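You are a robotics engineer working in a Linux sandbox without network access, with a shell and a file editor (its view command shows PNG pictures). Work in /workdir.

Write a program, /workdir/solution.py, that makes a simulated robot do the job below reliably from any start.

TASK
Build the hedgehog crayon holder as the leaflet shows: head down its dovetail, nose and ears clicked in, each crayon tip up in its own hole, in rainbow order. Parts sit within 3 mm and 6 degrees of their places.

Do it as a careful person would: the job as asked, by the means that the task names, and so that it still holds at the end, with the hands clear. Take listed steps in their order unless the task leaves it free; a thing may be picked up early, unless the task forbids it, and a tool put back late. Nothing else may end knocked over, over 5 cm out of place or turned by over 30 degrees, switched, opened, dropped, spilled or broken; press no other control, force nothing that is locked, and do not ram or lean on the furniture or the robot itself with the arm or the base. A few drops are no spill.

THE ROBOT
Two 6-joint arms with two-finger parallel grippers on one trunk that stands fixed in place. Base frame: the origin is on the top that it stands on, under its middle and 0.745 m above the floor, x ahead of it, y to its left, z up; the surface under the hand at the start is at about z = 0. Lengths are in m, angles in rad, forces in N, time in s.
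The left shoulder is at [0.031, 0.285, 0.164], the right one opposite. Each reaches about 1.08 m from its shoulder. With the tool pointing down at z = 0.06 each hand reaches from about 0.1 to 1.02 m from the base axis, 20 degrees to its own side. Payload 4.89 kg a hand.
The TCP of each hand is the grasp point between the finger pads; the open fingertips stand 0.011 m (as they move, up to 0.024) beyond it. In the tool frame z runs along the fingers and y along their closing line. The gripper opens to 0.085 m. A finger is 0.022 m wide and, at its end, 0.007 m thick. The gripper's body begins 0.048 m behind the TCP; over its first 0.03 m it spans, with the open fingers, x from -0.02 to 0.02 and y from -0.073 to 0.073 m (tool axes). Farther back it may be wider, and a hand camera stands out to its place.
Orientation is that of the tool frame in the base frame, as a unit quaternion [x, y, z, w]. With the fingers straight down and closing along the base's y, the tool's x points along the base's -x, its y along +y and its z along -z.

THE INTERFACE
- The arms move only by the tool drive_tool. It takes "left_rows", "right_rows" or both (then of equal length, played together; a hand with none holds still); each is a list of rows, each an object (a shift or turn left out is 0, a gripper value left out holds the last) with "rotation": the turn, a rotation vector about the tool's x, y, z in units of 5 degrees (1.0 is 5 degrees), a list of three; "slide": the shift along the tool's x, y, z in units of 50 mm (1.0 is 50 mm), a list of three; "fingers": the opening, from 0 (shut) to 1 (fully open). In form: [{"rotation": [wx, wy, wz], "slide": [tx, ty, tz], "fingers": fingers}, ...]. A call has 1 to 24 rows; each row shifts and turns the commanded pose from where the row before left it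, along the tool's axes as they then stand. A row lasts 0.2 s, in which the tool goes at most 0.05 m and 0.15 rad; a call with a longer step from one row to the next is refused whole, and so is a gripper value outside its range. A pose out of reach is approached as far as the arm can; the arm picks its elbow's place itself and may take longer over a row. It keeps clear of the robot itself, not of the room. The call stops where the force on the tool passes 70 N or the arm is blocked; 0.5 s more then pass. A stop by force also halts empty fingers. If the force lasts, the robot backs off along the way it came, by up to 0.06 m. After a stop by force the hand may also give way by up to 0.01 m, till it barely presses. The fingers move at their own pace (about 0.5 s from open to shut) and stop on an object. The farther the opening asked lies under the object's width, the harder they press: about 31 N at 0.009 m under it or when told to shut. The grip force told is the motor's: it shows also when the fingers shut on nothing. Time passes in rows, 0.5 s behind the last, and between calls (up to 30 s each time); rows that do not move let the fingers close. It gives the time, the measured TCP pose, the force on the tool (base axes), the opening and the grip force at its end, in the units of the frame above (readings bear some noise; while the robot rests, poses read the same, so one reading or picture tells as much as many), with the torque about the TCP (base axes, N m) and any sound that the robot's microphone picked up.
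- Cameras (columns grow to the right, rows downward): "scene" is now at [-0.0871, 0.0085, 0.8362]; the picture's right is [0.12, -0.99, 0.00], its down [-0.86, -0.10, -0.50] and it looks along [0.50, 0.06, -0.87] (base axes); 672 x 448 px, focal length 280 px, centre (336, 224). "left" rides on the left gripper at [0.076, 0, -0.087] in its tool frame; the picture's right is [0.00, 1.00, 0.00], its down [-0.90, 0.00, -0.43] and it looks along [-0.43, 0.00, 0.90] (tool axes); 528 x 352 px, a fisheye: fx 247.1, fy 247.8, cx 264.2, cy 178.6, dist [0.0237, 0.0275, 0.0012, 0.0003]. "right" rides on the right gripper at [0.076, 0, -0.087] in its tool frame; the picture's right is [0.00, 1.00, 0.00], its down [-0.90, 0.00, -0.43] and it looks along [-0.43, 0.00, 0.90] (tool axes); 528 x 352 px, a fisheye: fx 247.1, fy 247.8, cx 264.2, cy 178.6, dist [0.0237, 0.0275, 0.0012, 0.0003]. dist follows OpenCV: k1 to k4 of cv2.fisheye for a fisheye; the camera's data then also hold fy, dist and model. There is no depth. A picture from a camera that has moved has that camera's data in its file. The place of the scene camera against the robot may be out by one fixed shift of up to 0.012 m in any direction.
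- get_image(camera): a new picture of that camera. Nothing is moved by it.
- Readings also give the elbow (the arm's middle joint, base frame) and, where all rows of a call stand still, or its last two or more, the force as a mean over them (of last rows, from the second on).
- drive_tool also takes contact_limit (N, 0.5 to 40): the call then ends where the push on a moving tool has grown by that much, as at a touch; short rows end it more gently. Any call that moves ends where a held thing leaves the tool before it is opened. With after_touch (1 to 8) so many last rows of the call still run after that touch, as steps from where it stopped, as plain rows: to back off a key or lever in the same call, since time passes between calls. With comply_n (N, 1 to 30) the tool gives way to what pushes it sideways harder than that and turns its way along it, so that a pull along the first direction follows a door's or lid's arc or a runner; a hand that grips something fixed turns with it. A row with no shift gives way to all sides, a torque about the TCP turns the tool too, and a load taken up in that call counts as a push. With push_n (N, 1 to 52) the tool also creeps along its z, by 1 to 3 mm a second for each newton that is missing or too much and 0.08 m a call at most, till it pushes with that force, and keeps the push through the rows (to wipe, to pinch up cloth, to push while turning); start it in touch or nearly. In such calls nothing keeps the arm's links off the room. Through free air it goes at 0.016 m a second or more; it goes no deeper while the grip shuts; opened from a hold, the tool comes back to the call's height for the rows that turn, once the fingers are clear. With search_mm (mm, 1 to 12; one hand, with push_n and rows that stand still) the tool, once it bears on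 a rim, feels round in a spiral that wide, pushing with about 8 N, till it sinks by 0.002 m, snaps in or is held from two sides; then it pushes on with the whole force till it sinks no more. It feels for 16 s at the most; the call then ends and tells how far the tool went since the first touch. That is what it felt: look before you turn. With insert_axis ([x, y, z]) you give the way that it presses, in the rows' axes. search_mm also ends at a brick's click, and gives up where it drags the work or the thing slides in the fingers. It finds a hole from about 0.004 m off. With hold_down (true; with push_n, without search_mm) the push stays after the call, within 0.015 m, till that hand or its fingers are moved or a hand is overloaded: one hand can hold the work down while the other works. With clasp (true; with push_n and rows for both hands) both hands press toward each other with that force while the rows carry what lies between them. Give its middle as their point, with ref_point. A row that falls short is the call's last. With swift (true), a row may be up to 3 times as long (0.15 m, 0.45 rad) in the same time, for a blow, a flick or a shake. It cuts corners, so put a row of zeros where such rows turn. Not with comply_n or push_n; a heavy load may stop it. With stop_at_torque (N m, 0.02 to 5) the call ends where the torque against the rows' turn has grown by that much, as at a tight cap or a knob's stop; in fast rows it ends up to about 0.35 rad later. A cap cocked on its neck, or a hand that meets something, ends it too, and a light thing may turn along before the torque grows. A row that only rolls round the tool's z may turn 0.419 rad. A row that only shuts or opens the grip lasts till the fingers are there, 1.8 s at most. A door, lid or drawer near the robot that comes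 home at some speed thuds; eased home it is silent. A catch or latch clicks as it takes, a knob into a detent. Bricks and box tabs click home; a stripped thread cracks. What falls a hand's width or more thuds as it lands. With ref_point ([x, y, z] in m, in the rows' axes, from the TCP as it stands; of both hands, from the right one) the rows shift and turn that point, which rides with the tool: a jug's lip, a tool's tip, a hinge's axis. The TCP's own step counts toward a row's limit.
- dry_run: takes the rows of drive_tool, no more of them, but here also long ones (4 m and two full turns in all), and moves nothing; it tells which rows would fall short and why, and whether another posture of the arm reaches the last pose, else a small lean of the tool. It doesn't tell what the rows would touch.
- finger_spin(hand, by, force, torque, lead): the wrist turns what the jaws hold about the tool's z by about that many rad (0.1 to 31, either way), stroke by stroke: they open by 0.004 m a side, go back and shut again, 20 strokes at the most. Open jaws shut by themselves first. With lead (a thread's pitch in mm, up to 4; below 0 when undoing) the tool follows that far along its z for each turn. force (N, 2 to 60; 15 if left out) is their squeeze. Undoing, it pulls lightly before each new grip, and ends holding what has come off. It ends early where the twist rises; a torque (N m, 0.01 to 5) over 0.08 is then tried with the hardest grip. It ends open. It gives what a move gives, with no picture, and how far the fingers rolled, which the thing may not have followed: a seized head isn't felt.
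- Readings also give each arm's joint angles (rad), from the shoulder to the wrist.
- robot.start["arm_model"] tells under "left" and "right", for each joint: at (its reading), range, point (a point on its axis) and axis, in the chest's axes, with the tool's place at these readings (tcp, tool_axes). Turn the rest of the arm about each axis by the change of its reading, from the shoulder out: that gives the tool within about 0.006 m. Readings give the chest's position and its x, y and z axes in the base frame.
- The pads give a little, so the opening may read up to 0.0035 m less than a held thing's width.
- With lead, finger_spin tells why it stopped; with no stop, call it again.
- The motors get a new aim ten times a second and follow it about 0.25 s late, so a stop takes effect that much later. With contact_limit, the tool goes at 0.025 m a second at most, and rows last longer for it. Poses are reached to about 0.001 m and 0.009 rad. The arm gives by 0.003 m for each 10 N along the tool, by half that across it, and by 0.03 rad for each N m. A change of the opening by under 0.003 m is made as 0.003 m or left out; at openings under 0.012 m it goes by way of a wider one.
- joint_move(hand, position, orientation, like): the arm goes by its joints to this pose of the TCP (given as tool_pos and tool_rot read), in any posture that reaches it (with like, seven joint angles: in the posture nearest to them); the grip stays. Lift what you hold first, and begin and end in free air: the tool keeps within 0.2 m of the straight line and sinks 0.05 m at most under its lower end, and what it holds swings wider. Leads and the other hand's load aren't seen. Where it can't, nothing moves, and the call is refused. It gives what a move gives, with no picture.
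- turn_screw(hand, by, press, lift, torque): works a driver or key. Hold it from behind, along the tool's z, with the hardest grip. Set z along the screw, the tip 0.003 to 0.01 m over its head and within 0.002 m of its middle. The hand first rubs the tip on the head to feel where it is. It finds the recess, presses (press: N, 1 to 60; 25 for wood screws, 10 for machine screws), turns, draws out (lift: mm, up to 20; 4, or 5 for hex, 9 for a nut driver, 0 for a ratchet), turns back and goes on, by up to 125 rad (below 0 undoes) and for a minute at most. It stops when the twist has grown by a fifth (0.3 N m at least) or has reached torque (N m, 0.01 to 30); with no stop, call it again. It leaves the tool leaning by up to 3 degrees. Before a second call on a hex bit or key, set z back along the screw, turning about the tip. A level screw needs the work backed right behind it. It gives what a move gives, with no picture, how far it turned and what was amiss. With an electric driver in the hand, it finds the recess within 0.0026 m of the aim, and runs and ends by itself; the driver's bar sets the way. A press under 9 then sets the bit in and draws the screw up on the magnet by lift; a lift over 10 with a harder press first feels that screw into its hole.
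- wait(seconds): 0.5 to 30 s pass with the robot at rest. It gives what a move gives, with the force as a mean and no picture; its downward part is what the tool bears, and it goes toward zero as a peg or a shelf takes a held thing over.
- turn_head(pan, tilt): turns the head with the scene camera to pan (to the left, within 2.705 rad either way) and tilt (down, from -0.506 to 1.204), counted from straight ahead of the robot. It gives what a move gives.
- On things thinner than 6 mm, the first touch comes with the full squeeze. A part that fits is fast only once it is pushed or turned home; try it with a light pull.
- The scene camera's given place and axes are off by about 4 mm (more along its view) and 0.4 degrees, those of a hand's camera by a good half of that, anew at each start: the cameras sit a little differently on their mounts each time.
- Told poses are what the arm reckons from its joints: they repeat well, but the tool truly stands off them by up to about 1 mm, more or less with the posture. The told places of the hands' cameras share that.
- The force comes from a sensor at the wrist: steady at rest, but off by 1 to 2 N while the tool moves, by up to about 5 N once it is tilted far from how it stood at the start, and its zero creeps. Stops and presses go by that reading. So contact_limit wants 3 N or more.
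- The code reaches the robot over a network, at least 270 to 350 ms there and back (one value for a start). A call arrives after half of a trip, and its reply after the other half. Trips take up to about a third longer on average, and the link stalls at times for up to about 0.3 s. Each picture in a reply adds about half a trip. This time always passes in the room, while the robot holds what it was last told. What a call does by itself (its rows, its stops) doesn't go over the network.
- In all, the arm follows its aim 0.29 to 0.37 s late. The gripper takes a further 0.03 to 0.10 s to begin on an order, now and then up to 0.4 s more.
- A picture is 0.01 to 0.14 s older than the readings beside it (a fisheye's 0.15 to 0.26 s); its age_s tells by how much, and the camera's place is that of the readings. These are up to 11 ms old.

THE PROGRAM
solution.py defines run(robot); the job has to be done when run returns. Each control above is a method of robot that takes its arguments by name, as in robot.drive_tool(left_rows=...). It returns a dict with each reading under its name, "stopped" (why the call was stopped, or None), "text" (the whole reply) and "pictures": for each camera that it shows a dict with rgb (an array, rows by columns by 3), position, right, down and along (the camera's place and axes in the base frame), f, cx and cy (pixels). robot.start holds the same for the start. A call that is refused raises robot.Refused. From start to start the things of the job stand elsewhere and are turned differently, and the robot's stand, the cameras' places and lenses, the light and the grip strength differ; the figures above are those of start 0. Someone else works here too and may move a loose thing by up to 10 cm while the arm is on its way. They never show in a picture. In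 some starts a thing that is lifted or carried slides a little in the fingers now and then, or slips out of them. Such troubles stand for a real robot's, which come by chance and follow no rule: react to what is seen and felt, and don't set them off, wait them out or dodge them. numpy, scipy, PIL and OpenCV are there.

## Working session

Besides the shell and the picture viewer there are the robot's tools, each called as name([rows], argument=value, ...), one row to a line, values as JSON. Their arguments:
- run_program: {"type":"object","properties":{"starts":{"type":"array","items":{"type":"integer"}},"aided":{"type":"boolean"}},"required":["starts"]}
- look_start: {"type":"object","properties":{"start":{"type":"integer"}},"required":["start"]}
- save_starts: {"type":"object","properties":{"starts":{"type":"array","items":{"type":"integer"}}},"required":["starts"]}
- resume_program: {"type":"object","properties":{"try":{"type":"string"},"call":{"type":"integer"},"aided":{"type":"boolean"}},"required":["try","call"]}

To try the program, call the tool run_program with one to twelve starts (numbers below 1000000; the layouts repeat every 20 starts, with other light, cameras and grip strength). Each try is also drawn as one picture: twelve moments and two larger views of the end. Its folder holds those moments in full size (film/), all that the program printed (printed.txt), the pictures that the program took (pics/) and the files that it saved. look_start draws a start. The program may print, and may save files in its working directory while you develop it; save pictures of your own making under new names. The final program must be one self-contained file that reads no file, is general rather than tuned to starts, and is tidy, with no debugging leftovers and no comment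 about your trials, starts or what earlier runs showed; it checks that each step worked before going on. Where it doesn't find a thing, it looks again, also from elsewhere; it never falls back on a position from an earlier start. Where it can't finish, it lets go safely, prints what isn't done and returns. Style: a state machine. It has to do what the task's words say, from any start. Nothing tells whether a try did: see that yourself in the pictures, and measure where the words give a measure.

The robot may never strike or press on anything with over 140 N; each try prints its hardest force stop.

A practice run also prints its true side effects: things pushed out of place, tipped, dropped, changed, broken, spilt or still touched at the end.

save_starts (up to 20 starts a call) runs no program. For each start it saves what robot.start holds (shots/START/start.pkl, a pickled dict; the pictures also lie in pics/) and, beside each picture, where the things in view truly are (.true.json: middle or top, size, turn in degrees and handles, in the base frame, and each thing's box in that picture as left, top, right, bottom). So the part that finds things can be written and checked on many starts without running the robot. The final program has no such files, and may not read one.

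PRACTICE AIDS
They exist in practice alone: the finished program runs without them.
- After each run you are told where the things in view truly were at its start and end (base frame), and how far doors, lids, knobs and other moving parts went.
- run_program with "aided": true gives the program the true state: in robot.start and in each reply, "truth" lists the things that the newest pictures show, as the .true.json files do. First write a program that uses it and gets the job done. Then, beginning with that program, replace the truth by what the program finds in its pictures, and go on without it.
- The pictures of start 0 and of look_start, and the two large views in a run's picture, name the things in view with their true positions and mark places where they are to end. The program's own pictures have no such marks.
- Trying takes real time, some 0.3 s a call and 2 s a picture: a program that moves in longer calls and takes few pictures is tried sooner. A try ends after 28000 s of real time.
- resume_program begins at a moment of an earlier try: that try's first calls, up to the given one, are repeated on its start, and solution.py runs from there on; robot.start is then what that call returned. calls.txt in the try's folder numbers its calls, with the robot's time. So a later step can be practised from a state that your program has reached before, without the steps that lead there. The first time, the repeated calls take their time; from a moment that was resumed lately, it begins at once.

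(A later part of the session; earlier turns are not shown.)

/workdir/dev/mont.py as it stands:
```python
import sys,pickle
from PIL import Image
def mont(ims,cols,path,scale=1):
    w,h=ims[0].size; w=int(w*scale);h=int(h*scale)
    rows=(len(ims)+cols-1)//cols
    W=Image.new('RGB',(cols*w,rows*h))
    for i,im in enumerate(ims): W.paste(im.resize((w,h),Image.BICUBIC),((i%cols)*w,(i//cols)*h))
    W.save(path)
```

```bash
cd /workdir && sed -n 1,330p src/50_job.py
```

```text
# ---------------------------------------------------------------- the job

class Job:
    """The state machine. Each state is a method that returns the next one."""

    TRIES = 12
    HOVER = 0.055
    NEIGHBOURHOOD = 0.09
    AREA = ((0.39, 0.0), np.array([0.27, 0.60]))
    # Rounds of points on the table that each hand looks down on, y towards its own side.
    ROUNDS = [[(0.45, 0.33), (0.45, 0.11), (0.28, 0.11), (0.28, 0.33)],
              [(0.30, 0.50), (0.50, 0.46), (0.50, 0.22), (0.37, 0.22), (0.37, 0.0), (0.22, 0.05)]]

    def __init__(self, robot):
        self.robot = robot
        self.arms = [Arm(robot, "left"), Arm(robot, "right")]
        self.racks = Thing("board", RACKS)
        self.leaflet = Thing("leaflet", LEAFLET)
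        self.body = Thing("body", BODY)
        self.parts = kit(self.body)
        self.head, self.pegs, self.crayons = self.parts[0], self.parts[1:4], self.parts[4:]
        self.overview = []
        self.due = self.part = self.head
        self.hold = self.spin = self.seat_spin = self.origin = None
        self.fitting = False
        self.misses = 0

    def run(self):
        state = self.begin
        state = RESUME(self) or state  # DBG
        while state and self.due.tries < self.TRIES:
            DBG('--', state.__name__, self.part.name, self.arm.name, round(self.arm.reply['time']))  # DBG
            SNAP(self, state)  # DBG
            try:
                state = state()
            except (Trouble, self.robot.Refused) as trouble:
                print(f"{self.part.name}: {trouble}")
                self.due.tries += 1
                state = self.recover
        try:
            self.withdraw()
        except (Trouble, self.robot.Refused) as trouble:
            print(trouble)
        undone = [part.name for part in self.parts if not part.home]
        print("Not done: " + ", ".join(undone) if undone else "The hedgehog is built.")

    # -- the surroundings

    def things(self, *without):
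        return [thing for thing in (self.racks, self.leaflet, self.body, *self.parts)
                if thing.pose is not None and thing not in without]

    def room(self, *without):
        return Room(self.things(self.arm.load, *without), self.racks.pose)

    def sights(self, views, point, *without):
        """The views, each with the mask of where nothing known stands in front of this point."""
        return [(view, view.mask(self.things(*without), np.linalg.norm(point - view.eye))) for view in views]

    def match(self, thing, views, leeway, **options):
        """Fits a thing to the views and tells whether it is there; what is built onto it goes along."""
        before, sights = thing.pose, self.sights(views, thing.middle, thing)
        score = fit(thing, sights, leeway, **options)
        DBG('  match', thing.name, '%.2f' % score, 'col %.2f' % thing.colour_error(sights) if thing in self.crayons else '', thing=thing, views=views)  # DBG
        if not thing.is_seen(score, sights):
            thing.pose = before
            return False
        for part in self.parts:
            if part.home and thing in (part.host, self.body):
                part.pose = part.goal
        return True

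    def confirm(self, thing, views, leeway, **options):
        if not self.match(thing, views, leeway, **options):
            raise Trouble(f"the {thing.name} is not seen where it was expected")

    # -- moving and looking

    def go(self, goal, opening=None):
        if not self.arm.travel(goal, self.room(), opening):
            raise Trouble(f"the {self.arm.name} hand finds no free way")

    def park(self):
        self.go(self.arm.rest, FULL_OPENING)

    def use(self, arm):
        if arm is not self.arm:
            self.park()
            self.arm = arm

    def look(self, point, distance, things=(), yaw=None, pitch=15, apart=()):
        """A picture of the point from about this attitude, or from the nearest one that is free."""
        arm, room, screens = self.arm, self.room(), self.room(*things)
        yaw = arm.yaw if yaw is None else yaw
        bearing = (arm.load or Part).bearing
        opening = None if arm.load else FULL_OPENING
        options = itertools.product(range(-180, 180, 30), {pitch, -15, 0, 15, 30, 45}, (0, 20, 45, 80))
        for swerve, lean, farther in sorted(options, key=lambda o: abs(o[0]) / 2 + abs(o[1] - pitch) + o[2]):
            attitude = hand(yaw + swerve * DEG, lean * DEG)
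            ray = carry(attitude, (-math.sin(bearing), 0, math.cos(bearing)))
            eye = point - (distance + farther * MM) * ray
            tool = shift(*(eye - carry(attitude, CAMERA))) @ attitude
            if (all(angle(ray, point - view.eye) > 30 * DEG for view in apart)
                    and screens.distance(np.linspace(point - 0.02 * ray, eye, 30)) > 5 * MM
                    and arm.fits(tool, room) and arm.spare(tool, room, opening or arm.width) > arm.MARGIN
                    and arm.travel(tool, room, opening)):
                return arm.picture()
        raise Trouble("there is no free place to look from")

    # -- finding things

    def read_overview(self):
        """Finds everything that is not yet built in from the pictures of the whole table."""
        loose = [part for part in self.parts if not part.home]
        for part in loose:
            part.pose, part.leeway, part.sunk = None, None, -1.0
        chart = Chart([(view, view.free) for view in self.overview], *self.AREA)
        self.racks.pose = search_board(chart)
        if self.racks.pose is None:
            return
        self.leaflet.pose = search_leaflet(chart, self.racks.pose)
        self.find_racked([part for part in self.crayons if part in loose])
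        body, head = self.body, self.head
        if body.pose is None or not self.match(body, self.nearest(body.middle, self.overview), LEVEL):
            self.find_by_spots(body, chart, body.spots + (head.spots if head.home else []))
        if not head.home:
            self.find_by_spots(head, chart, head.spots)
        self.match(self.racks, self.overview, (3, 3, 0, 0, 0, 0.5))
        for crayon in self.crayons:
            if crayon.pose is None:
                self.find_crayon(crayon, self.overview, *self.AREA)
        if head.pose is None and body.pose is not None:
            self.find_toppled_head(self.overview, *self.AREA)
        self.find_pegs([part for part in self.pegs if part in loose], self.overview, *self.AREA)

    def nearest(self, point, views):
        """The views that show this point best."""
        views = [view for view in views if inside(view.free, view.project(point))]
        return sorted(views, key=lambda view: np.linalg.norm(point - view.eye))[:3]

    def find_racked(self, crayons):
        poses = [self.racks.pose @ shift(*hole) @ turn(z=-math.pi / 2) for hole in RACK_HOLES]
        shafts = [carry(pose, np.outer(np.linspace(0.035, 0.07, 8), UP)) for pose in poses]
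        colours = [colour_at(shaft, [(view, view.free) for view in self.nearest(shaft[4], self.overview)])
                   for shaft in shafts]
        errors = np.reshape([colour_error(colours, crayon.name) for crayon in crayons], (-1, len(poses)))
        for row, column in zip(*linear_sum_assignment(errors.clip(max=0.4))):
            if errors[row, column] < 0.3:
                crayon = crayons[row]
                crayon.pose, crayon.leeway, crayon.sunk = poses[column], (3, 3, 0, 0.1, 0.1, 0), RACK_DEPTH

    def find_by_spots(self, thing, chart, spots):
        thing.pose = search_spots(chart, spots)
        if thing.pose is not None and not self.match(thing, self.nearest(thing.middle, self.overview), LEVEL):
            thing.pose = None

    def find_toppled_head(self, views, middle, half):
        head = self.head
        place = search_wood(Chart([(view, view.mask(self.things(head))) for view in views], middle, half),
                            self.racks.pose)
        guesses = [head.resting(place, turn(z=yaw * DEG), side) for side in head.rests for yaw in range(0, 360, 20)]
        score, pose = best_fit(HEAD, guesses, self.sights(self.nearest(place, views), place, head), LEVEL, 8 * MM)
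        head.pose = pose if score > 0.4 else None
        DBG('  toppled', place.round(3), '%.2f' % score, pose[2, :3].round(2))  # DBG

    def find_pegs(self, pegs, views, middle, half):
        """Gives each of the pegs the likeliest knob of its colour within this area."""
        chart = Chart([(view, view.mask(self.things(*pegs))) for view in views], middle, half)
        found = []
        for knob, contrast in search_knobs(chart, self.room())[:2 * len(pegs) + 1] if pegs else ():
            sights = self.sights(self.nearest(knob, views), knob, *pegs)
            guesses = [pointing(level(yaw * DEG) - slope * UP, knob) @ shift(z=-KNOB_LENGTH / 2)
                       for yaw in range(0, 360, 30) for slope in (0, 0.8)]
            score, pose = best_fit(PEG, guesses, sights, (1.5, 3, 3, 15, 5, 0))
            red, green, _ = colour_at(carry(pose, lathe((5 * MM, 3 * MM), (10 * MM, 3 * MM))), sights)
            DBG('  knob', knob.round(3), '%.2f %.2f red %.2f' % (contrast, score, (red - green) / (green + 15)))  # DBG
            if score > 0.6:
                found.append((score * contrast, red - green < 0.22 * (green + 15), pose))
        for peg in pegs:
            peg.pose = None
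            for _, black, pose in sorted(found, key=lambda f: -f[0]):
                if (peg.pose is None and black == (peg.name == "nose")
                        and all(gap(pose, other.pose) > 8 * MM for other in self.things() if other in self.pegs)):
                    peg.pose = pose

    def find_crayon(self, crayon, views, middle, half):
        chart = Chart([(view, view.mask(self.things(crayon))) for view in views], middle, half)
        rod = search_colour(chart, crayon.name)
        crayon.pose = None
        if rod:
            centre, axis = rod
            guesses = [pointing(way * axis, centre) @ shift(z=along * MM - CRAYON_LENGTH / 2)
                       for way in (1, -1) for along in (-16, -8, 0, 8, 16)]
            sights = self.sights(self.nearest(centre, views), centre)
            score, pose = best_fit(CRAYON, guesses, sights, (5, 5, 8, 10, 10, 0), 7 * MM)
            DBG('  rod', centre.round(3), axis.round(2), '%.2f' % score)  # DBG
            crayon.pose = pose if score > 0.5 else None

    # -- states: getting to know the scene

    def begin(self):
        for self.arm in reversed(self.arms):
            self.park()
        return self.survey

    def survey(self):
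        self.overview = []
        yaw = (0, 30, -30)[self.due.tries // 2 % 3] * DEG
        for points in self.ROUNDS:
            for arm in sorted(self.arms, key=lambda arm: arm is not self.arm):
                self.use(arm)
                self.overview += [self.look(np.array([x, arm.side * y, 0.0]), 0.33, yaw=yaw) for x, y in points]
            self.read_overview()
            if all(thing.pose is not None for thing in (self.racks, self.body, self.due)):
                break
        if self.racks.pose is None or self.body.pose is None:
            raise Trouble("the board or the body is not found")
        return self.choose if all(arm.calibrated for arm in self.arms) else self.calibrate

    def calibrate(self):
        """Measures how each camera sits on its hand, by the body's holes seen from five sides."""
        for arm in sorted(self.arms, key=lambda arm: arm is not self.arm):
            self.use(arm)
            back = carry(self.body.pose, (-0.07, 0, 0.05))
            views = [self.look(back, 0.16, [self.body], arm.side * yaw * DEG, pitch)
                     for yaw, pitch in ((90, 20), (40, 30), (0, -8), (-90, 20), (-150, 5))]
            mount = np.zeros(6)
            self.confirm(self.body, views, (10, 10, 0, 0, 0, 5), reach=8 * MM, mount=mount)
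            DBG('  mount', (mount[:3] / MM).round(2), (mount[3:] / DEG).round(2))  # DBG
            arm.mount, arm.calibrated = mount, True
            for view in self.overview:
                if view.camera == arm.name:
                    view.remount(mount)
        self.read_overview()
        return self.choose

    # -- states: fetching a part

    def choose(self):
        todo = [part for part in self.parts if not part.home]
        if not todo:
            return self.review
        self.due = self.part = todo[0]
        if self.due.placed and (self.due.pose is None or gap(self.due.pose, self.due.goal) < self.due.caught):
            self.due.pose = self.due.goal
            return self.verify
        if self.due.pose is None:
            raise Trouble("it is not found")
        if self.due is self.head:
            self.part = next((peg for peg in self.pegs if self.in_the_heads_place(peg)), self.head)
        return self.plan

    def in_the_heads_place(self, part):
        place = Room([Thing("place", HEAD, self.head.goal)], None)
        return (part is not self.head and not self.head.home and part.pose is not None
                and place.distance(carry(part.pose, part.shape.skin)) < 0.022)

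    def plan(self):
        """Brings a hand over the part, to fit it or else to lay it down where it can be taken better."""
        part = self.part
        if part.leeway is None:
            return self.inspect
        ways = [(False, holds) for holds in part.turning_holds(part.side_down()) + [part.moving_holds]]
        if part is self.due and part.may_be_fitted():
            ways.insert(len(ways) if part.tries % 4 == 3 else 0, (True, part.fitting_holds))
        for fitting, holds in ways:
            for arm, hold, spin in itertools.islice(self.choices(part, part.pose, holds, fitting), 6):
                self.use(arm)
                tool = part.pose @ turn(z=spin) @ hold.pose
                if arm.travel(shift(z=self.HOVER) @ tool, self.room(), hold.opening, then=[tool]):
                    self.fitting, self.hold, self.spin = fitting, hold, spin
                    return self.approach
        neighbours = [other for other in self.things(part) if other in self.parts and not other.home
                      and other.sunk < 0 and gap(other.pose, part.pose) < self.NEIGHBOURHOOD]
        if part is not self.due or not neighbours:
            raise Trouble("there is no room to take hold of it")
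        self.part = min(neighbours, key=lambda other: gap(other.pose, part.pose))
        return self.plan

    def by_nearness(self, point):
        return sorted(self.arms, key=lambda arm: np.linalg.norm(point - arm.base) - 0.05 * (arm is self.arm))

    def choices(self, part, pose, holds, fitting):
        """Each arm, hold and spin that will do for the part in this pose, the roomy and upright ones first."""
        room, options = self.room(part), []
        for spin in part.spins:
            spun = pose @ turn(z=spin)
            for hold in holds:
                tool = spun @ hold.pose
                if tool[2, 2] < -0.48:
                    spare = self.room_to_take(tool, hold, room)
                    if spare > 0.3 * MM:
                        options.append((min(spare, 3 * MM) - tool[2, 2] * MM, hold, spin, tool))
        for _, hold, spin, tool in sorted(options, key=lambda option: -round(option[0], 6)):
            for arm in self.by_nearness(pose[:3, 3]):
                if (arm.fits(tool, room) and arm.fits(shift(z=self.HOVER) @ tool, room)
                        and (not fitting or self.way_in(part, arm, inverse(hold.pose), hold.width, part.spins))):
                    yield arm, hold, spin

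    def room_to_take(self, tool, hold, room):
        """The least room that the hand has as it comes down and shuts."""
        least = np.inf
        for rise, width in [(0, hold.width)] + [(z, hold.opening) for z in np.linspace(0, self.HOVER, 5)]:
            spare, height = room.around_hand(shift(z=rise) @ tool, width)
            least = min(least, spare)
            if least < 0 or height < 0.8 * MM:
                return 0.0
        return least

    def inspect(self):
        """Measures a part that was only seen from afar, from two sides or three."""
        part = self.part
        self.use(self.by_nearness(part.middle)[0])
        middle = part.middle
        views = [self.look(middle, 0.15, [part], pitch=5)]
        if part is self.head and part.may_be_fitted() and self.match(part, views, LEVEL):
            part.leeway = LEVEL
            return self.choose
        for _ in range(1 if part in self.pegs else 2):
            views.append(self.look(middle, 0.15, [part], pitch=35, apart=views))
        if part in self.pegs:
            self.find_pegs([part], views, middle, 0.02)
        elif part in self.crayons:
            self.find_crayon(part, views, middle, 0.06)
        else:
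            self.find_toppled_head(views, middle, 0.06)
        if part.pose is None:
```

```bash
cd /workdir && sed -n 331,640p src/50_job.py; cat dev/tail.py dev/sim.py
```

```text
            raise Trouble("it is not seen where it was expected")
        self.settle(part, views)
        return self.choose

    def settle(self, part, views):
        """Takes the part to lie flat, unless it leans on something and is seen to."""
        room, sights = self.room(part), self.sights(views, part.middle, part)
        score = fit(part, sights, LOOSE)
        if part is not self.head:
            part.pose = pointing(part.pose[:3, 2], part.pose[:3, 3])
        skin = carry(part.pose, part.shape.skin)
        propped = room.distance(skin) < 4 * MM or np.ptp(room.floor(skin)) > 0
        floor = BOARD_TOP * (skin[:, 2].min() > BOARD_TOP / 2) if propped else room.floor(part.middle)
        flat = part.resting(np.r_[part.middle[:2], floor], part.pose, part.side_down())
        flat_score, flat = best_fit(part.shape, [flat], sights, LEVEL)
        DBG('  settle %.2f %.2f' % (score, flat_score), propped, part.pose[2, :3].round(2), (part.middle / MM).round(1))  # DBG
        if propped and score > flat_score + 0.08:
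            part.leeway = (1, 1, 1, 2, 2, 2)
        else:
            part.pose, part.leeway = flat, LEVEL
        DBG('  settled', part.name, thing=part, views=views)  # DBG

    def approach(self):
        """Looks again from just above the part, as it may have been moved."""
        part, before = self.part, self.part.pose
        self.confirm(part, [self.arm.picture()], part.leeway)
        if gap(before, part.pose) > 5 * MM:
            raise Trouble("it has been moved")
        return self.take

    def take(self):
        arm, part, hold = self.arm, self.part, self.hold
        self.origin, self.misses = part.pose @ turn(z=self.spin), 0
        tool = self.origin @ hold.pose
        if arm.feel(shift(z=self.HOVER) @ tool, shift(z=3 * MM) @ tool, 4 * MM, 6):
            raise Trouble("the fingers met something on the way down")
        arm.move(tool)
        arm.set_opening(0)
        DBG('  width %.1f' % (arm.width / MM), 'err', ((inverse(tool) @ arm.pose)[:3, 3] / MM).round(2))  # DBG
        if not hold.width - 4 * MM < arm.width < (hold.width + 4 * MM if self.fitting else hold.opening - 2 * MM):
            raise Trouble("the fingers did not close on it as planned")
        error = inverse(arm.pose) @ tool
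        arm.load, part.sunk, part.placed = part, -1.0, False
        arm.grasp = shift(error[0, 3], 0, error[2, 3]) @ turn(y=rotation_vector(error)[1]) @ inverse(hold.pose)
        way_up = self.origin[:3, 2] if self.origin[2, 2] > 0.8 else UP
        arm.move(shift(*0.03 * way_up) @ arm.aim)
        return self.line_up if self.fitting else self.set_aside

    def let_go(self, way_out):
        arm = self.arm
        arm.load = None
        arm.set_opening(arm.width + 7 * MM)
        arm.move(shift(*way_out) @ arm.aim)

    def set_down(self, tool):
        """Lowers the load until it touches, with the hand at about this pose, and lets go."""
        arm, near = self.arm, shift(z=5 * MM) @ tool
        if not arm.feel(frame(tool[:3, :3], np.r_[tool[:2, 3], arm.aim[2, 3]]), near, 2.5 * MM, 4):
            arm.feel(near, shift(z=-1 * MM) @ tool, 1 * MM, 4)
        self.let_go(UP * 0.045)

    def free_places(self, part):
        """Places on the board with room for the part, the roomy and near ones first."""
        room = Room(self.things(part) + [Thing("place", HEAD, self.head.goal)], None)
        size = np.linalg.norm(part.shape.skin - part.shape.middle, axis=1).max()
        wanted = (part.middle + part.goal[:3, 3]) / 2 if part is self.due else part.middle
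        costs = {}
        for x, y in itertools.product(np.linspace(-0.11, 0.11, 9), np.linspace(-0.32, 0.32, 23)):
            place = carry(self.racks.pose, (x, y, 0))
            spare = room.distance([place + 0.01 * UP]) - size
            if spare > 0.012 and (part is self.due or np.linalg.norm(place - self.due.middle) > self.NEIGHBOURHOOD):
                costs[tuple(place)] = np.linalg.norm(place - wanted) + 8 * max(0.045 - spare, 0)
        return sorted(costs, key=costs.get)[:40]

    def set_aside(self):
        """Lays the part down on a free spot from which it can be taken for fitting, or be turned further."""
        arm, part, room = self.arm, self.part, self.room()
        opening, places = arm.width + 7 * MM, self.free_places(part)
        yaws = heading(self.body.pose[:3, 0]) + Part.spins
        for first, last in (lay for lay in part.lays if part.can_lay(lay[0], arm.grasp, opening)):
            handy = last == part.rests[0]
            next_holds = part.fitting_holds if handy else list(dict.fromkeys(sum(part.turning_holds(last), [])))
            for place, yaw in itertools.product(places, yaws):
                tool = part.resting(place, turn(z=yaw), first) @ inverse(arm.grasp)
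                rest = part.resting(place, turn(z=yaw), last)
                if (arm.fits(tool, room) and room.around_hand(tool, opening)[0] > 8 * MM
                        and any(self.choices(part, rest, next_holds, handy and part is self.due))
                        and arm.travel(shift(z=0.03) @ tool, room, then=[tool])):
                    DBG('  lay', np.round(first, 2), last, np.round(place, 3), round(yaw / DEG))  # DBG
                    self.set_down(tool)
                    part.pose, part.leeway = rest, None
                    self.due.tries += 1
                    return self.choose
        raise Trouble("there is no free spot to lay it down")

    # -- states: fitting a part

    def way_in(self, part, arm, grasp, width, spins):
        """A spin about the seat's axis that the hand has room for, and how far above the seat it must stop."""
        room = self.room(part)
        for stop, spin in itertools.product(np.arange(0, part.caught - 1.9 * MM, 1 * MM), spins):
            tools = (part.goal @ turn(z=spin) @ shift(z=z) @ inverse(grasp)
                     for z in (stop, part.entry, part.entry + part.standoff))
            if all(min(room.around_hand(tool, width) + room.around_hand(tool, width + 7 * MM)) > 0.5 * MM
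                   and arm.fits(tool, room) for tool in tools):
                return spin, stop
        return None

    def check_hold(self, view):
        """Measures where the part sits in the fingers by now."""
        arm, part = self.arm, self.part
        before = arm.grasp  # DBG
        if self.match(part, [view], part.slack):
            arm.grasp = inverse(view.tool) @ part.pose
        DBG('  in hand', ((inverse(before) @ arm.grasp)[:3, 3] / MM).round(2), (rotation_vector(inverse(before) @ arm.grasp) / DEG).round(1))  # DBG

    def holding_at(self, seat, offset, height):
        return seat @ shift(*offset, height) @ inverse(self.arm.grasp)

    def line_up(self):
        """Measures the host and the part in the hand afresh and brings the one over the other."""
        arm, part, host = self.arm, self.part, self.part.host
        way = self.way_in(part, arm, arm.grasp, self.hold.width, part.spins)
        if not way:
            raise Trouble("the hand has no room at the part's place")
        self.seat_spin = way[0]

        def over_seat():
            return self.holding_at(part.goal @ turn(z=self.seat_spin), part.lead_in, part.entry + part.standoff)

        in_sight = part.spot and arm.grasp[2, 2] < -0.95
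        if not in_sight:
            top = carry(host.pose, np.mean([spot[0] for spot in host.spots], axis=0))
            yaw = heading(over_seat()[:3, 1]) - math.pi / 2
            self.confirm(host, [self.look(top, 0.16, [host], yaw, round(part.bearing / DEG))], LEVEL)
        self.go(over_seat())
        view = arm.picture()
        self.check_hold(view)
        if in_sight:
            self.confirm(host, [view], LEVEL)
        return self.insert

    def height_over(self, seat):
        return (inverse(seat) @ self.part.pose)[2, 3]

    def wriggle(self, seat, offset):
        """Rubs the load round under a light push, so that a chamfer can draw it in; tells whether it sank."""
        arm, height, radius = self.arm, self.height_over(seat), self.part.wriggle
        circle = [self.holding_at(seat, offset + radius * level(share * 3 * math.pi)[:2],
                                  height - (1.2 + 1.3 * share) * MM) for share in np.linspace(0, 1, 13)]
        arm.drive(arm.rows(circle + [self.holding_at(seat, offset, height - 2.8 * MM)]))
        DBG('  wriggle %.1f %.1f' % (height / MM, self.height_over(seat) / MM))  # DBG
        return self.height_over(seat) < height - 1.7 * MM

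    def feel_in(self, seat, entry, stop=0.0):
        """Lowers the load into a seat, trying places round about while it lands on the rim.

        Returns the height at which it came to rest, or None if it is back above the rim.
        """
        arm, part, above, way_up = self.arm, self.part, entry + 3 * MM, []
        for offset in part.offsets:
            start, mouth, end = (self.holding_at(seat, offset, height)
                                 for height in (above, max(entry - 5 * MM, stop), stop or -7 * MM))
            arm.glide(arm.rows(way_up + [start], 3 * MM))
            touched = arm.feel(start, mouth, 0.8 * MM, 5.5)
            if not touched or part.wriggle and self.wriggle(seat, offset):
                touched = arm.feel(arm.aim, end, 1.4 * MM, 7)
            height = self.height_over(seat)
            DBG('  probe', (np.array(offset) / MM).round(1), touched, ((inverse(seat) @ part.pose)[:3, 3] / MM).round(2), 'stop', stop)  # DBG
            if height < part.caught and (touched or stop):
                return height
            above = max(above, height + 3 * MM)
            way_up = [self.holding_at(seat, offset, above)]
            if not touched:
                break
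        arm.glide(arm.rows(way_up, 3 * MM))
        return None

    def insert(self):
        arm, part = self.arm, self.part
        way = self.way_in(part, arm, arm.grasp, self.hold.width, [self.seat_spin])
        if not way:
            self.due.tries += 1
            return self.line_up
        seat, stop = part.goal @ turn(z=self.seat_spin), way[1]
        over, near = (self.holding_at(seat, part.lead_in, part.entry + z) for z in (part.standoff, 3 * MM))
        arm.snapped, part.placed, part.pressed = False, True, False
        height = None if arm.feel(over, near, 3 * MM, 4) else self.feel_in(seat, part.entry, stop)
        if height is None:
            arm.move(over)
            self.due.tries += 1
            self.misses += 1
            if self.misses % 2:
                return self.line_up
            raise Trouble("it does not go in")
        self.let_go(seat[:3, 2] * part.way_out)
        part.pose = part.goal
        return self.press if part.clicks or part is self.head and height > 2 * MM else self.verify

    def press(self):
        """Pushes the part home with the shut fingertips."""
        arm, part, room = self.arm, self.part, self.room(self.part)
        part.pose = part.goal

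        def fingers_at(height):
            return part.goal @ shift(*part.top) @ shift(z=height + fingertip(0)) @ turn(z=spin) @ HAND_DOWN

        for spin in Part.spins:
            if (min(room.around_hand(fingers_at(0), 0)) > 1 * MM and arm.fits(fingers_at(0), room)
                    and arm.travel(fingers_at(0.03), self.room(), 0)):
                break
        else:
            raise Trouble("the hand has no room to press it")
        if not arm.feel(fingers_at(0.03), fingers_at(part.caught + 2 * MM), 3 * MM, 5):
            arm.feel(arm.aim, fingers_at(-4 * MM), 1.5 * MM, 5)
        for force in (20, 40) if part.clicks else (12,):
            firm = arm.feel(arm.aim, fingers_at(-force * 0.5 * MM), force / 16 * MM, force)
            height = (inverse(arm.pose) @ fingers_at(0))[2, 3]
            DBG('  press', force, firm, arm.snapped, ((inverse(fingers_at(0)) @ arm.pose)[:3, 3] / MM).round(1), arm.read('ft_force'))  # DBG
            if arm.snapped:
                break
        arm.move(fingers_at(0.03))
        part.pressed = arm.snapped or abs(height) < 2 * MM
        if not part.pressed:
            raise Trouble("it does not go home under a push")
        return self.verify

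    def height_in_seat(self, part, views):
        """How far above its seat the part is seen, or None if it is not seen in its place."""
        part.pose, part.sunk = part.goal, part.seated_to
        seen = self.match(part, views, part.play)
        error = inverse(part.goal) @ part.pose
        DBG('  seat', (error[:3, 3] / MM).round(1), (rotation_vector(error) / DEG).round(1))  # DBG
        sideways = np.hypot(*carry(error, (0, 0, max(part.seated_to, 0)))[:2])
        if seen and sideways < 3 * MM and angle(error[:3, 2], UP) < 6 * DEG:
            return error[2, 3]
        part.pose = part.goal
        return None

    def verify(self):
        """Looks whether the part sits in its place, also from the sides if need be."""
        part, views = self.part, [self.arm.picture()]
        for _ in range(3):
            height = self.height_in_seat(part, views[-2:])
            if height is not None and (height < 2 * MM or part.pressed):
                return self.accept
            if len(views) < 3:
                views.append(self.look(part.middle, 0.15, [part], pitch=-15, apart=views))
        if height is None:
            raise Trouble("it does not sit in its place")
        return self.press

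    def accept(self):
        part = self.part
        part.home = True
        if part is not self.head:
            part.pose = part.goal
        part.host.spots = [spot for spot in part.host.spots if spot is not part.spot]
        return self.choose

    # -- states: trouble and the end

    def recover(self):
        arm = self.arm
        if arm.load:
            return self.put_back
        if arm.width < 0.06:
            self.let_go(UP * 0.03)
        return self.survey

    def put_back(self):
        """Returns the part to where it was taken from, so that it can be grasped anew."""
        arm, part, origin = self.arm, self.part, self.origin
        tool = origin @ inverse(arm.grasp)
        self.go(shift(z=0.03) @ tool)
        if part in self.crayons and origin[2, 2] > 0.99 and self.feel_in(origin, RACK_DEPTH) is not None:
            self.let_go(UP * self.HOVER)
        else:
            self.set_down(tool)
        part.pose, part.placed = origin, False
        return self.survey

    def review(self):
        """Looks the finished hedgehog over from both sides."""
        self.use(self.by_nearness(self.body.middle)[0])
        middle, snout = carry(self.body.pose, (-0.04, 0, 0.06)), heading(self.body.pose[:3, 0])
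        views = [self.look(middle, 0.22, self.parts + [self.body], snout + side * 100 * DEG, -15) for side in (1, -1)]
        self.match(self.body, views, LEVEL)
        for part in self.parts:
            height = self.height_in_seat(part, views)
            if not part.reviewed and (height is None or height > 2.5 * MM):
                part.home, part.reviewed = False, True
                self.due = self.part = part
                return self.verify
        return None

    def withdraw(self):
        """Puts down whatever is still held and takes the hand clear."""
        arm = self.arm
        if arm.load:
            self.set_down(shift(z=-carry(arm.load.pose, arm.load.shape.skin)[:, 2].min()) @ arm.aim)
        self.park()


def run(robot):
    Job(robot).run()


# ======== development logging
import pickle, traceback, time as _time
np.set_printoptions(suppress=True, linewidth=200)
_OUT = []
def _mid(t): return carry(t.pose, (t.shape.skin.min(axis=0) + t.shape.skin.max(axis=0)) / 2)
def _truth_of(thing, truth):
    key = {'left ear': ' ear', 'right ear': ' ear'}.get(thing.name, thing.name)
    c = [t for t in truth or [] if key in t['name']]
    return min(c, key=lambda t: np.linalg.norm(t['centre'] - thing.middle)) if c else None
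def DBG(*a, thing=None, views=None):
    a = list(a)
    if thing is not None:
        a.append((_mid(thing) / MM).round(1)); a.append('yaw %.1f' % (heading(thing.pose[:3, 0 if thing.shape.spots else 2]) / DEG))
        t = _truth_of(thing, _LOG.log[-1]['truth'])
        if t: a += ['err', ((_mid(thing) - t['centre']) / MM).round(1), 'T', t['yaw'], t['tilt']]
        _LOG.fits.append((len(_LOG.log) - 1, thing.name, thing.pose.copy(), [getattr(v, 'index', None) for v in views]))
    _OUT.append(' '.join(str(x) for x in a))
_SNAPS = []; _RESUME = None
def SNAP(j, state):
    N = lambda t: t and t.name
    _OUT[-1] += ' #%d' % _LOG.n
    _SNAPS.append(pickle.dumps(dict(call=_LOG.n, state=state.__name__, arm=j.arm.name, due=j.due.name, part=j.part.name,
        hold=j.hold and vars(j.hold), job={k: v for k, v in vars(j).items() if k in ('spin', 'seat_spin', 'origin', 'fitting', 'misses')},
        arms=[dict({k: getattr(a, k) for k in ('aim', 'mount', 'calibrated', 'grasp', 'snapped')}, load=N(a.load)) for a in j.arms],
        things={t.name: {k: v for k, v in vars(t).items() if k in ('pose', 'sunk', 'leeway', 'placed', 'pressed', 'home', 'reviewed', 'tries')} for t in (j.racks, j.leaflet, j.body, *j.parts)})))
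def RESUME(j):
    if not _RESUME: return None
    s = pickle.loads(_RESUME); T = {t.name: t for t in (j.racks, j.leaflet, j.body, *j.parts)}
    for n, d in s['things'].items(): vars(T[n]).update(d)
    for p in j.parts:
        if p.home: p.host.spots = [x for x in p.host.spots if x is not p.spot]
    for a, d in zip(j.arms, s['arms']):
        vars(a).update(d); a.load = T.get(d['load'])
        if a.name == s['arm']: j.arm = a
    j.due, j.part = T[s['due']], T[s['part']]; vars(j).update(s['job'])
    if s['hold']: j.hold = Hold(np.eye(4), (0, 0, 0), 0); vars(j.hold).update(s['hold'])
    _LOG.n = s['call']; _LOG.log.append(dict(truth=None))
    return getattr(j, s['state'])
class Log:
    def __init__(s, robot): s.r = robot; s.Refused = robot.Refused; s.start = robot.start; s.log = []; s.fits = []; s.state = robot.start; s.n = 0
    def drive_tool(s, **k):
        s.state = r = s.r.drive_tool(**k); s.n += 1
        for l in r['text'].split('\n'):
            if not l.startswith(('time', 'left_', 'right_', 'chest', 'head pan', 'left joints', 'right joints')) and not l.endswith(': touch'): _OUT.append('   >> %d %s' % (s.n, l[:150]))
        return r
    def dry_run(s, **k):
        s.n += 1; r = s.r.dry_run(**k)
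        if 'every row' not in r['text']: _OUT.append('   >> dry ' + r['text'][:120])
        return r
    def wait(s, **k):
        s.n += 1; return s.r.wait(**k)
    def get_image(s, camera):
        r = s.r.get_image(camera=camera); s.n += 1
        s.log.append(dict(tag=None, hand=camera, pic=r['pictures'][camera], truth=r.get('truth'), state={k: v for k, v in s.state.items() if k not in ('pictures', 'truth', 'text')}))
        _OUT.append('   pic %d (call %d)' % (len(s.log) - 1, s.n)); return r
_picture = Arm.picture
def _pic(self):
    v = _picture(self); v.index = len(_LOG.log) - 1; _LOG.log[-1].update(mount=self.mount.copy(), things=[(t.name, t.pose.copy()) for t in _JOB.things()], grasp=self.grasp if self.load else None); return v
Arm.picture = _pic
_print = print
def print(*a): _OUT.append('!! ' + ' '.join(map(str, a))); _print(*[str(x)[:110] for x in a])
def run(robot):
    global _LOG, _JOB
    if _RESUME: robot.start.setdefault('arm_model', START['arm_model']); robot.start.setdefault('chest position', [0, 0, 0.164])
    _LOG = Log(robot); t0 = _time.process_time()
    try:
        _JOB = Job(_LOG); _JOB.run()
    except BaseException:
        _OUT.append(traceback.format_exc()); _print(traceback.format_exc()[-600:])
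    finally:
        _OUT.append('cpu %.0f calls %d' % (_time.process_time() - t0, _LOG.n))
        open('dbg.txt', 'w').write('\n'.join(_OUT) + '\n'); pickle.dump(_LOG.log, open('log.pkl', 'wb')); pickle.dump(_SNAPS, open('snaps.pkl', 'wb')); pickle.dump(_LOG.fits, open('fits.pkl', 'wb'))
# kinematic offline run of the state machine: no pictures, no errors; tests the planning only
import sys, json, pickle, glob, time
LOG = []
DBG = lambda *a, **k: LOG.append(' '.join(map(str, a)))
SNAP = lambda *a: None
RESUME = lambda j: None
for f in sorted(glob.glob('/workdir/src/*.py')): exec(compile(open(f).read(), f, 'exec'))
np.set_printoptions(suppress=True, linewidth=170, precision=3)
_print = print
def print(*a): LOG.append('!! ' + ' '.join(map(str, a)))

def layout(s):
    T = {}
    for c in ('scene', 'left', 'right'):
        for t in json.load(open(f'/workdir/shots/{s}/pics/000_{c}.true.json'))['things']: T[(t['name'], tuple(t['centre']))] = t
    T = list(T.values()); get = lambda k: [t for t in T if k in t['name']]
    c = np.array(get('pink')[0]['centre']); o = {}
    o['board'] = shift(c[0] - .065, c[1] + .156, .009)
    o['body'] = shift(o['board'][0, 3] + .02, o['board'][1, 3] - .029, .009) @ turn(z=90 * DEG) @ shift(.0705)
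    h = get('head')[0]; o['head'] = shift(*h['centre'][:2], .009) @ turn(z=(h['yaw'] + 180) * DEG) @ shift(-.028)
    l = get('leaflet')[0]; o['leaflet'] = shift(*l['centre'][:2], 0) @ turn(z=(l['yaw'] + 90) * DEG) @ shift(-.0965)
    for n, t in zip(('nose', 'right ear', 'left ear'), get('nose') + get(' ear')):
        o[n] = pointing(level((t['yaw'] + 180 * (n == 'nose') - 91 * (t['centre'][2] < .009)) * DEG) * math.sin(t['tilt'] * DEG) + UP * math.cos(t['tilt'] * DEG), np.array(t['centre']) + (0, 0, .0002)) @ shift(z=-.0025)
    for n in ('left ear', 'right ear'):
        if abs(o[n][2, 2]) > .3: o[n] = pointing(unit([-.534, .51, -.674]), (.537, .081, .014))
    for t in get('crayon'):
        n = [k for k in CRAYON_HUES if t['name'].startswith(k)]
        if n: o[n[0]] = shift(*t['centre'][:2], .009) @ turn(z=-math.pi / 2)
    return o
PEGFLIP = 0
class Fake:
    Refused = KeyError
    def __init__(s, n): s.start = pickle.load(open(f'/workdir/shots/{n}/start.pkl', 'rb'))
class V:
    def __init__(s, tool): s.tool = tool; s.eye = carry(tool, CAMERA); s.camera = None
def _drive(self, rows, **o):
    self.reply = dict(self.reply); n = self.name
    self.reply[n + '_tool_pos'] = self.aim[:3, 3].copy(); self.reply[n + '_tool_rot'] = Rotation.from_matrix(self.aim[:3, :3]).as_quat()
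    for r in rows:
        if 'fingers' in r: self.reply[n + '_width'] = r['fingers'] * FULL_OPENING
    JOB.clock += 0.2 * len(rows) + 0.9; self.reply['time'] = JOB.clock
    if self.load: self.load.pose = self.pose @ self.grasp
    return False
Arm.drive = _drive
Arm.reaches = lambda self, poses: True
Arm.picture = lambda self: V(self.pose)
def _open(self, w):
    self.drive([{'fingers': (w or JOB.hold.width) / FULL_OPENING}])
Arm.set_opening = _open
_feel = Arm.feel
def feel(self, a, b, step, force):
    if force >= 12: self.snapped = True; return True
    return _feel(self, a, b, step, force)
Arm.feel = feel
class Sim(Job):
    clock = 0
    def match(self, thing, views, leeway, **o): return True
    def read_overview(self):
        for t in (self.racks, self.leaflet, self.body, *self.parts):
            if t.pose is None: t.pose = self.truth[t.name]
        for p in self.parts:
            if not p.home:
                p.leeway = None
                if p in self.crayons and p.pose[2, 2] > .99: p.leeway, p.sunk = (3, 3, 0, .1, .1, 0), RACK_DEPTH
    def find_pegs(self, *a): pass
    def find_crayon(self, *a): pass
    def find_toppled_head(self, *a): pass
    def settle(self, part, views): part.leeway = LEVEL
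    def feel_in(self, seat, entry, stop=0.0):
        self.arm.move(self.holding_at(seat, (0, 0), stop)); return stop
def simulate(truth, n=0):
    global JOB
    LOG.clear(); JOB = Sim(Fake(n)); JOB.truth = truth; t = time.process_time(); JOB.run()
    ev = []
    for l in LOG:
        w = l.split()
        if l.startswith('!!'): ev.append('<' + l[3:].replace('The hedgehog is built.', 'OK') + '>')
        elif w[0] == '--' and w[1] in ('set_aside', 'put_back', 'line_up'): ev.append({'line_up': '', 'set_aside': 'ASIDE:', 'put_back': 'BACK:'}[w[1]] + ''.join(x[:2] for x in w[2:-2]) + w[-2][0].upper())
    return '%4d %3d ' % (JOB.clock, time.process_time() - t) + ' '.join(ev)
def scatter(seed):
    """a layout with its loose parts moved by up to 10 cm"""
    rng = np.random.default_rng(seed); o = layout(seed % 20)
    shapes = dict(board=RACKS, leaflet=LEAFLET, body=BODY, head=HEAD, nose=PEG); shapes.update({'left ear': PEG, 'right ear': PEG}); shapes.update({k: CRAYON for k in CRAYON_HUES})
    for n in ('head', 'nose', 'left ear', 'right ear'):
        room = Room([Thing(k, shapes[k], p) for k, p in o.items() if k != n], o['board'])
        for _ in range(100):
            c = carry(o[n], shapes[n].middle) + level(rng.uniform(0, 7)) * rng.uniform(0, .1); yaw = rng.uniform(0, 7)
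            c[2] = room.floor(c)
            p = Part.resting(Thing('', shapes[n]), c, turn(z=yaw), BOTTOM if n == 'head' else FLANK)
            sk = carry(p, shapes[n].skin)
            if room.distance(sk) > .008 and np.ptp(room.floor(sk)) == 0 and (n != 'head' or c[2] > 0): o[n] = p; break
    return o
def one(s):
    return '%3d ' % s + simulate(layout(s) if s < 20 else scatter(s), s % 20)
if __name__ == '__main__':
    from multiprocessing import Pool
    S = eval('list(%s)' % sys.argv[1])
    with Pool(2) as p:
        for l in p.imap(one, S): _print(l[:400], flush=True)
```

```bash
cd /workdir && time python dev/sim.py "range(20)" 2>&1 | sed 's/piR puR blR teR grR yeR orR reR/C/; s/ASIDE:/a:/g' | cut -c1-200
```

```text
  0  566  15 heL noL a:leeaL leeaL a:rieaL rieaL C <OK>
  1  569  16 a:leeaL heL noL leeaL a:rieaL rieaL C <OK>
  2  598  17 a:rieaL heL a:noL noL a:leeaL leeaL rieaL C <OK>
  3  647  15 a:rieaR heR a:noL noL leeaL rieaL C <OK>
  4  591  16 a:leeaL heL noL leeaL a:rieaL rieaL C <OK>
  5  581  15 heL a:noL noL leeaL a:rieaL rieaL C <OK>
  6  603  18 a:rieaL heL a:noL noL a:leeaL leeaL rieaL C <OK>
  7  582  17 heL noL a:leeaL leeaL a:rieaL rieaL C <OK>
  8  569  14 heL noL a:leeaL leeaL rieaL C <OK>
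  9  534  10 heL noL a:leeaL leeaL rieaL C <OK>
 10  533  13 heL noL a:leeaL leeaL rieaL C <OK>
 11  624  21 a:noL a:rieaL heL noL a:leeaL leeaL rieaL C <OK>
 12  578  22 heL noL a:leeaL leeaL a:rieaL rieaL C <OK>
 13  605  16 heL a:noL noL a:leeaR leeaL rieaL C <OK>
 14  582  11 heR a:noL noL leeaL rieaL C <OK>
 15  585  18 a:rieaL heL noL a:leeaL leeaL rieaL C <OK>
 16  620  21 a:leeaL heL a:noL noL leeaL a:rieaL rieaL C <OK>
 17  523   9 heL noL leeaL rieaL C <OK>
 18  690  26 heL a:noL noL a:leeaR leeaL a:rieaR rieaR C <OK>
 19  568  29 heL a:noL noL leeaL a:rieaL rieaL C <OK>
real	3m4.909s
user	5m47.225s
sys	0m5.061s
```

```bash
cd /workdir && cat dev/h.py dev/o2.py dev/ov.py dev/d.sh dev/s.py; grep -n -E '^!!|^--' runs/025_start27/dbg.txt | sed -n 1,40p
```

```text
import sys,pickle,glob,time,os
DBG=lambda *a,**k:print(*a)
for f in sorted(glob.glob('/workdir/src/*.py')): exec(compile(open(f).read(),f,'exec'))
sys.path.insert(0,'/workdir/dev')
from mont import mont
from PIL import Image
np.set_printoptions(suppress=True,linewidth=170,precision=2)
RUNS={int(d.split('start')[1]):d for d in glob.glob('/workdir/runs/01[34]_start*')}
def mkview(e,mount=np.zeros(6)):
    s=e['state'];h=e['hand']
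    tool=frame(Rotation.from_quat(s[h+'_tool_rot']).as_matrix(),s[h+'_tool_pos'])
    v=View(h,e['pic'],mount,tool,min(s[h+'_width'],.085)); v.tag=e['tag']; v.hand=h; v.truth=e['truth']; return v
def load(s):
    return [mkview(e) for e in pickle.load(open(RUNS[s]+'/log.pkl','rb'))]
def truths(V):
    T={}
    for v in V:
        for t in v.truth: T[(t['name'],tuple(np.round(t['centre'],2)))]=t
    T=list(T.values()); get=lambda k:[t for t in T if k in t['name']]
    c=np.array(get('pink')[0]['centre']); o={}
    o['board']=shift(c[0]-.065,c[1]+.156,.009)
    b=get('body')[0]; o['body']=shift(*b['centre'][:2],.009)@turn(z=(b['yaw']+180)*DEG)@shift(.0705)
    h=get('head')[0]; o['head']=shift(*h['centre'][:2],.009)@turn(z=(h['yaw']+180)*DEG)@shift(-.028)
    o['leaflet']=get('leaflet')[0]; o['pegs']=get(' ear')+get('nose'); o['crayons']=get('crayon')
    return o
def err(a,b):
    d=inverse(b)@a; return np.r_[d[:3,3]/MM,rotation_vector(d)[2]/DEG].round(1)
exec(open('/workdir/dev/h.py').read())
L = pickle.load(open(glob.glob('runs/021*')[0] + '/log.pkl', 'rb'))
class Fake: start = pickle.load(open('/workdir/shots/0/start.pkl','rb'))
def job(e):
    j = Job(Fake); D = dict(e['things'])
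    for t in (j.racks, j.leaflet, j.body, *j.parts): t.pose = D.get(t.name)
    return j
DBG = lambda *a, thing=None, views=None: print(*a, '' if thing is None else (thing.middle / MM).round(1))
for i in (47, 56):
    j = job(L[i]); p = j.crayons[0]; p.sunk = RACK_DEPTH; j.match(p, [mkview(L[i], L[i]['mount'])], (3, 3, 0, .1, .1, 0))
for I in ([59], [60], [59, 60], [61], [62]):
    j = job(L[I[0]]); j.height_in_seat(j.crayons[0], [mkview(L[i], L[i]['mount']) for i in I])
for i in (57, 58):
    j = job(L[i]); p = j.crayons[0]; v = mkview(L[i], L[i]['mount']); p.pose = b = v.tool @ L[57]['grasp']; j.match(p, [v], p.slack); print((inverse(b) @ p.pose)[:3, 3] / MM, rotation_vector(inverse(b) @ p.pose) / DEG, [t['centre'] for t in L[i]['truth'] if 'pink' in t['name']])
# overlay: ov.py RUN name size scale idx...   (green: last fit on that picture; red: belief at the time)
exec(open('/workdir/dev/h.py').read())
d = glob.glob('/workdir/runs/%s*' % sys.argv[1])[0]; name = sys.argv[2]; N = int(sys.argv[3]); S = int(sys.argv[4])
L = pickle.load(open(d + '/log.pkl', 'rb')); F = pickle.load(open(d + '/fits.pkl', 'rb'))
shape = HEAD if name == 'head' else BODY if name == 'body' else CRAYON if name in CRAYON_HUES else PEG
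ims = []
for i in map(int, sys.argv[5:]):
    e = L[i]; v = mkview(e, e['mount']); P = [(p, (255, 0, 0)) for n, p in e['things'] if n == name] + [(f[2], (0, 255, 0)) for f in F if f[1] == name and i in f[3]][:1]
    c = np.clip(v.project(Thing('', shape, P[-1][0]).middle).round().astype(int) - N // 2, 0, (528 - N, 352 - N))
    im = e['pic']['rgb'].copy(); im[v.free == 0] = im[v.free == 0] * 0.7 + (0, 0, 50)
    im = cv2.resize(im[c[1]:c[1] + N, c[0]:c[0] + N], None, fx=S, fy=S, interpolation=cv2.INTER_CUBIC)
    for pose, col in P:
        for p in outline(v, Thing('', shape, pose), 3)[1]: cv2.circle(im, tuple(((p - c + .5) * S - .5).round().astype(int).tolist()), 1, col, -1)
    ims.append(im)
k = max(1, 1300 // (N * S))
while len(ims) > k and len(ims) % k: ims.append(ims[0] * 0)
cv2.imwrite('/workdir/v/a.png', np.vstack([np.hstack(ims[i:i + k]) for i in range(0, len(ims), k)])[..., ::-1])
#!/bin/bash
grep -v -E "^   pic|knob|as was asked|^-- (choose|plan)" /workdir/runs/$1*/dbg.txt | cut -c1-${2:-120}
# compact per-part summary of a run
import sys, glob, re
for d in sorted(glob.glob('/workdir/runs/%s*' % sys.argv[1])):
    print('==', d.split('/')[-1]); line = ''; t = 0
    for l in open(d + '/dbg.txt'):
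        l = l.rstrip(); w = l.split()
        if l.startswith('--'):
            s = w[1]; t = w[-1]
            if s == 'accept': print(' ', ' '.join(w[2:]), '|' + line); line = ''
            elif s in ('set_aside', 'survey', 'put_back', 'review', 'calibrate'): line += ' ' + s.upper()
            elif s in ('verify', 'line_up', 'inspect'): line += ' ' + s[0]
        elif l.startswith('  probe'):
            v = re.findall(r'\[([^\]]*)\]', l); line += ' p(%s)' % ','.join('%.1f' % float(x) for x in v[1].split())
        elif l.startswith('  in hand'):
            v = re.findall(r'\[([^\]]*)\]', l); a = [float(x) for x in v[0].split()]; r = [float(x) for x in v[1].split()]
            if max(map(abs, a)) > 1.5 or max(map(abs, r)) > 1: line += ' hand%s%s' % (a, r)
        elif l.startswith('  wriggle'): line += ' w%s>%s' % (w[1], w[2])
        elif l.startswith('  press'): line += ' P' + w[1] + ('s' if w[3] == 'True' else '')
        elif l.startswith('  match') and float(re.search(r' (\d\.\d\d) ', l).group(1)) < 0.5 and 'board' not in l: line += ' {%s}' % re.search(r'match (.*? \d\.\d\d)', l).group(1)
        elif l.startswith('!!'): line += ' <%s@%s>' % (l[3:90], t)
        elif l.startswith('   >>') and not re.search('as was asked|heard: snap', l): line += ' [%s]' % l[6:90]
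        elif l.startswith(('cpu', 'Trace', '  File')) or 'Error' in l: line += ' ' + l[:120]
    print(' ', line)
1:-- begin head left 0 #0
2:-- survey head left 10 #4
19:-- calibrate head right 51 #30
43:-- choose head left 131 #65
44:-- plan head left 131 #65
45:-- inspect head left 131 #65
48:-- choose head left 145 #68
49:-- plan head left 145 #68
50:-- approach head left 159 #72
53:-- take head left 159 #73
55:-- line_up head left 168 #77
57:!! head: the left hand was stopped: stopped in row 6 (left hand): the held thing left the tool; the commanded pose is now the measured one
58:-- recover head left 171 #79
59:-- survey head left 175 #81
97:-- choose head left 284 #147
98:!! head: it is not found
99:-- recover head left 284 #147
100:-- survey head left 284 #147
138:-- choose head left 404 #212
139:!! head: it is not found
140:-- recover head left 404 #212
141:-- survey head left 404 #212
178:-- choose head left 522 #277
179:!! head: it is not found
180:-- recover head left 522 #277
181:-- survey head left 522 #277
219:-- choose head left 641 #342
220:!! head: it is not found
221:-- recover head left 641 #342
222:-- survey head left 641 #342
259:-- choose head left 760 #407
260:!! head: it is not found
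261:-- recover head left 760 #407
262:-- survey head left 760 #407
300:-- choose head left 881 #472
301:!! head: it is not found
302:-- recover head left 881 #472
303:-- survey head left 881 #472
340:-- choose head left 998 #537
341:!! head: it is not found
```

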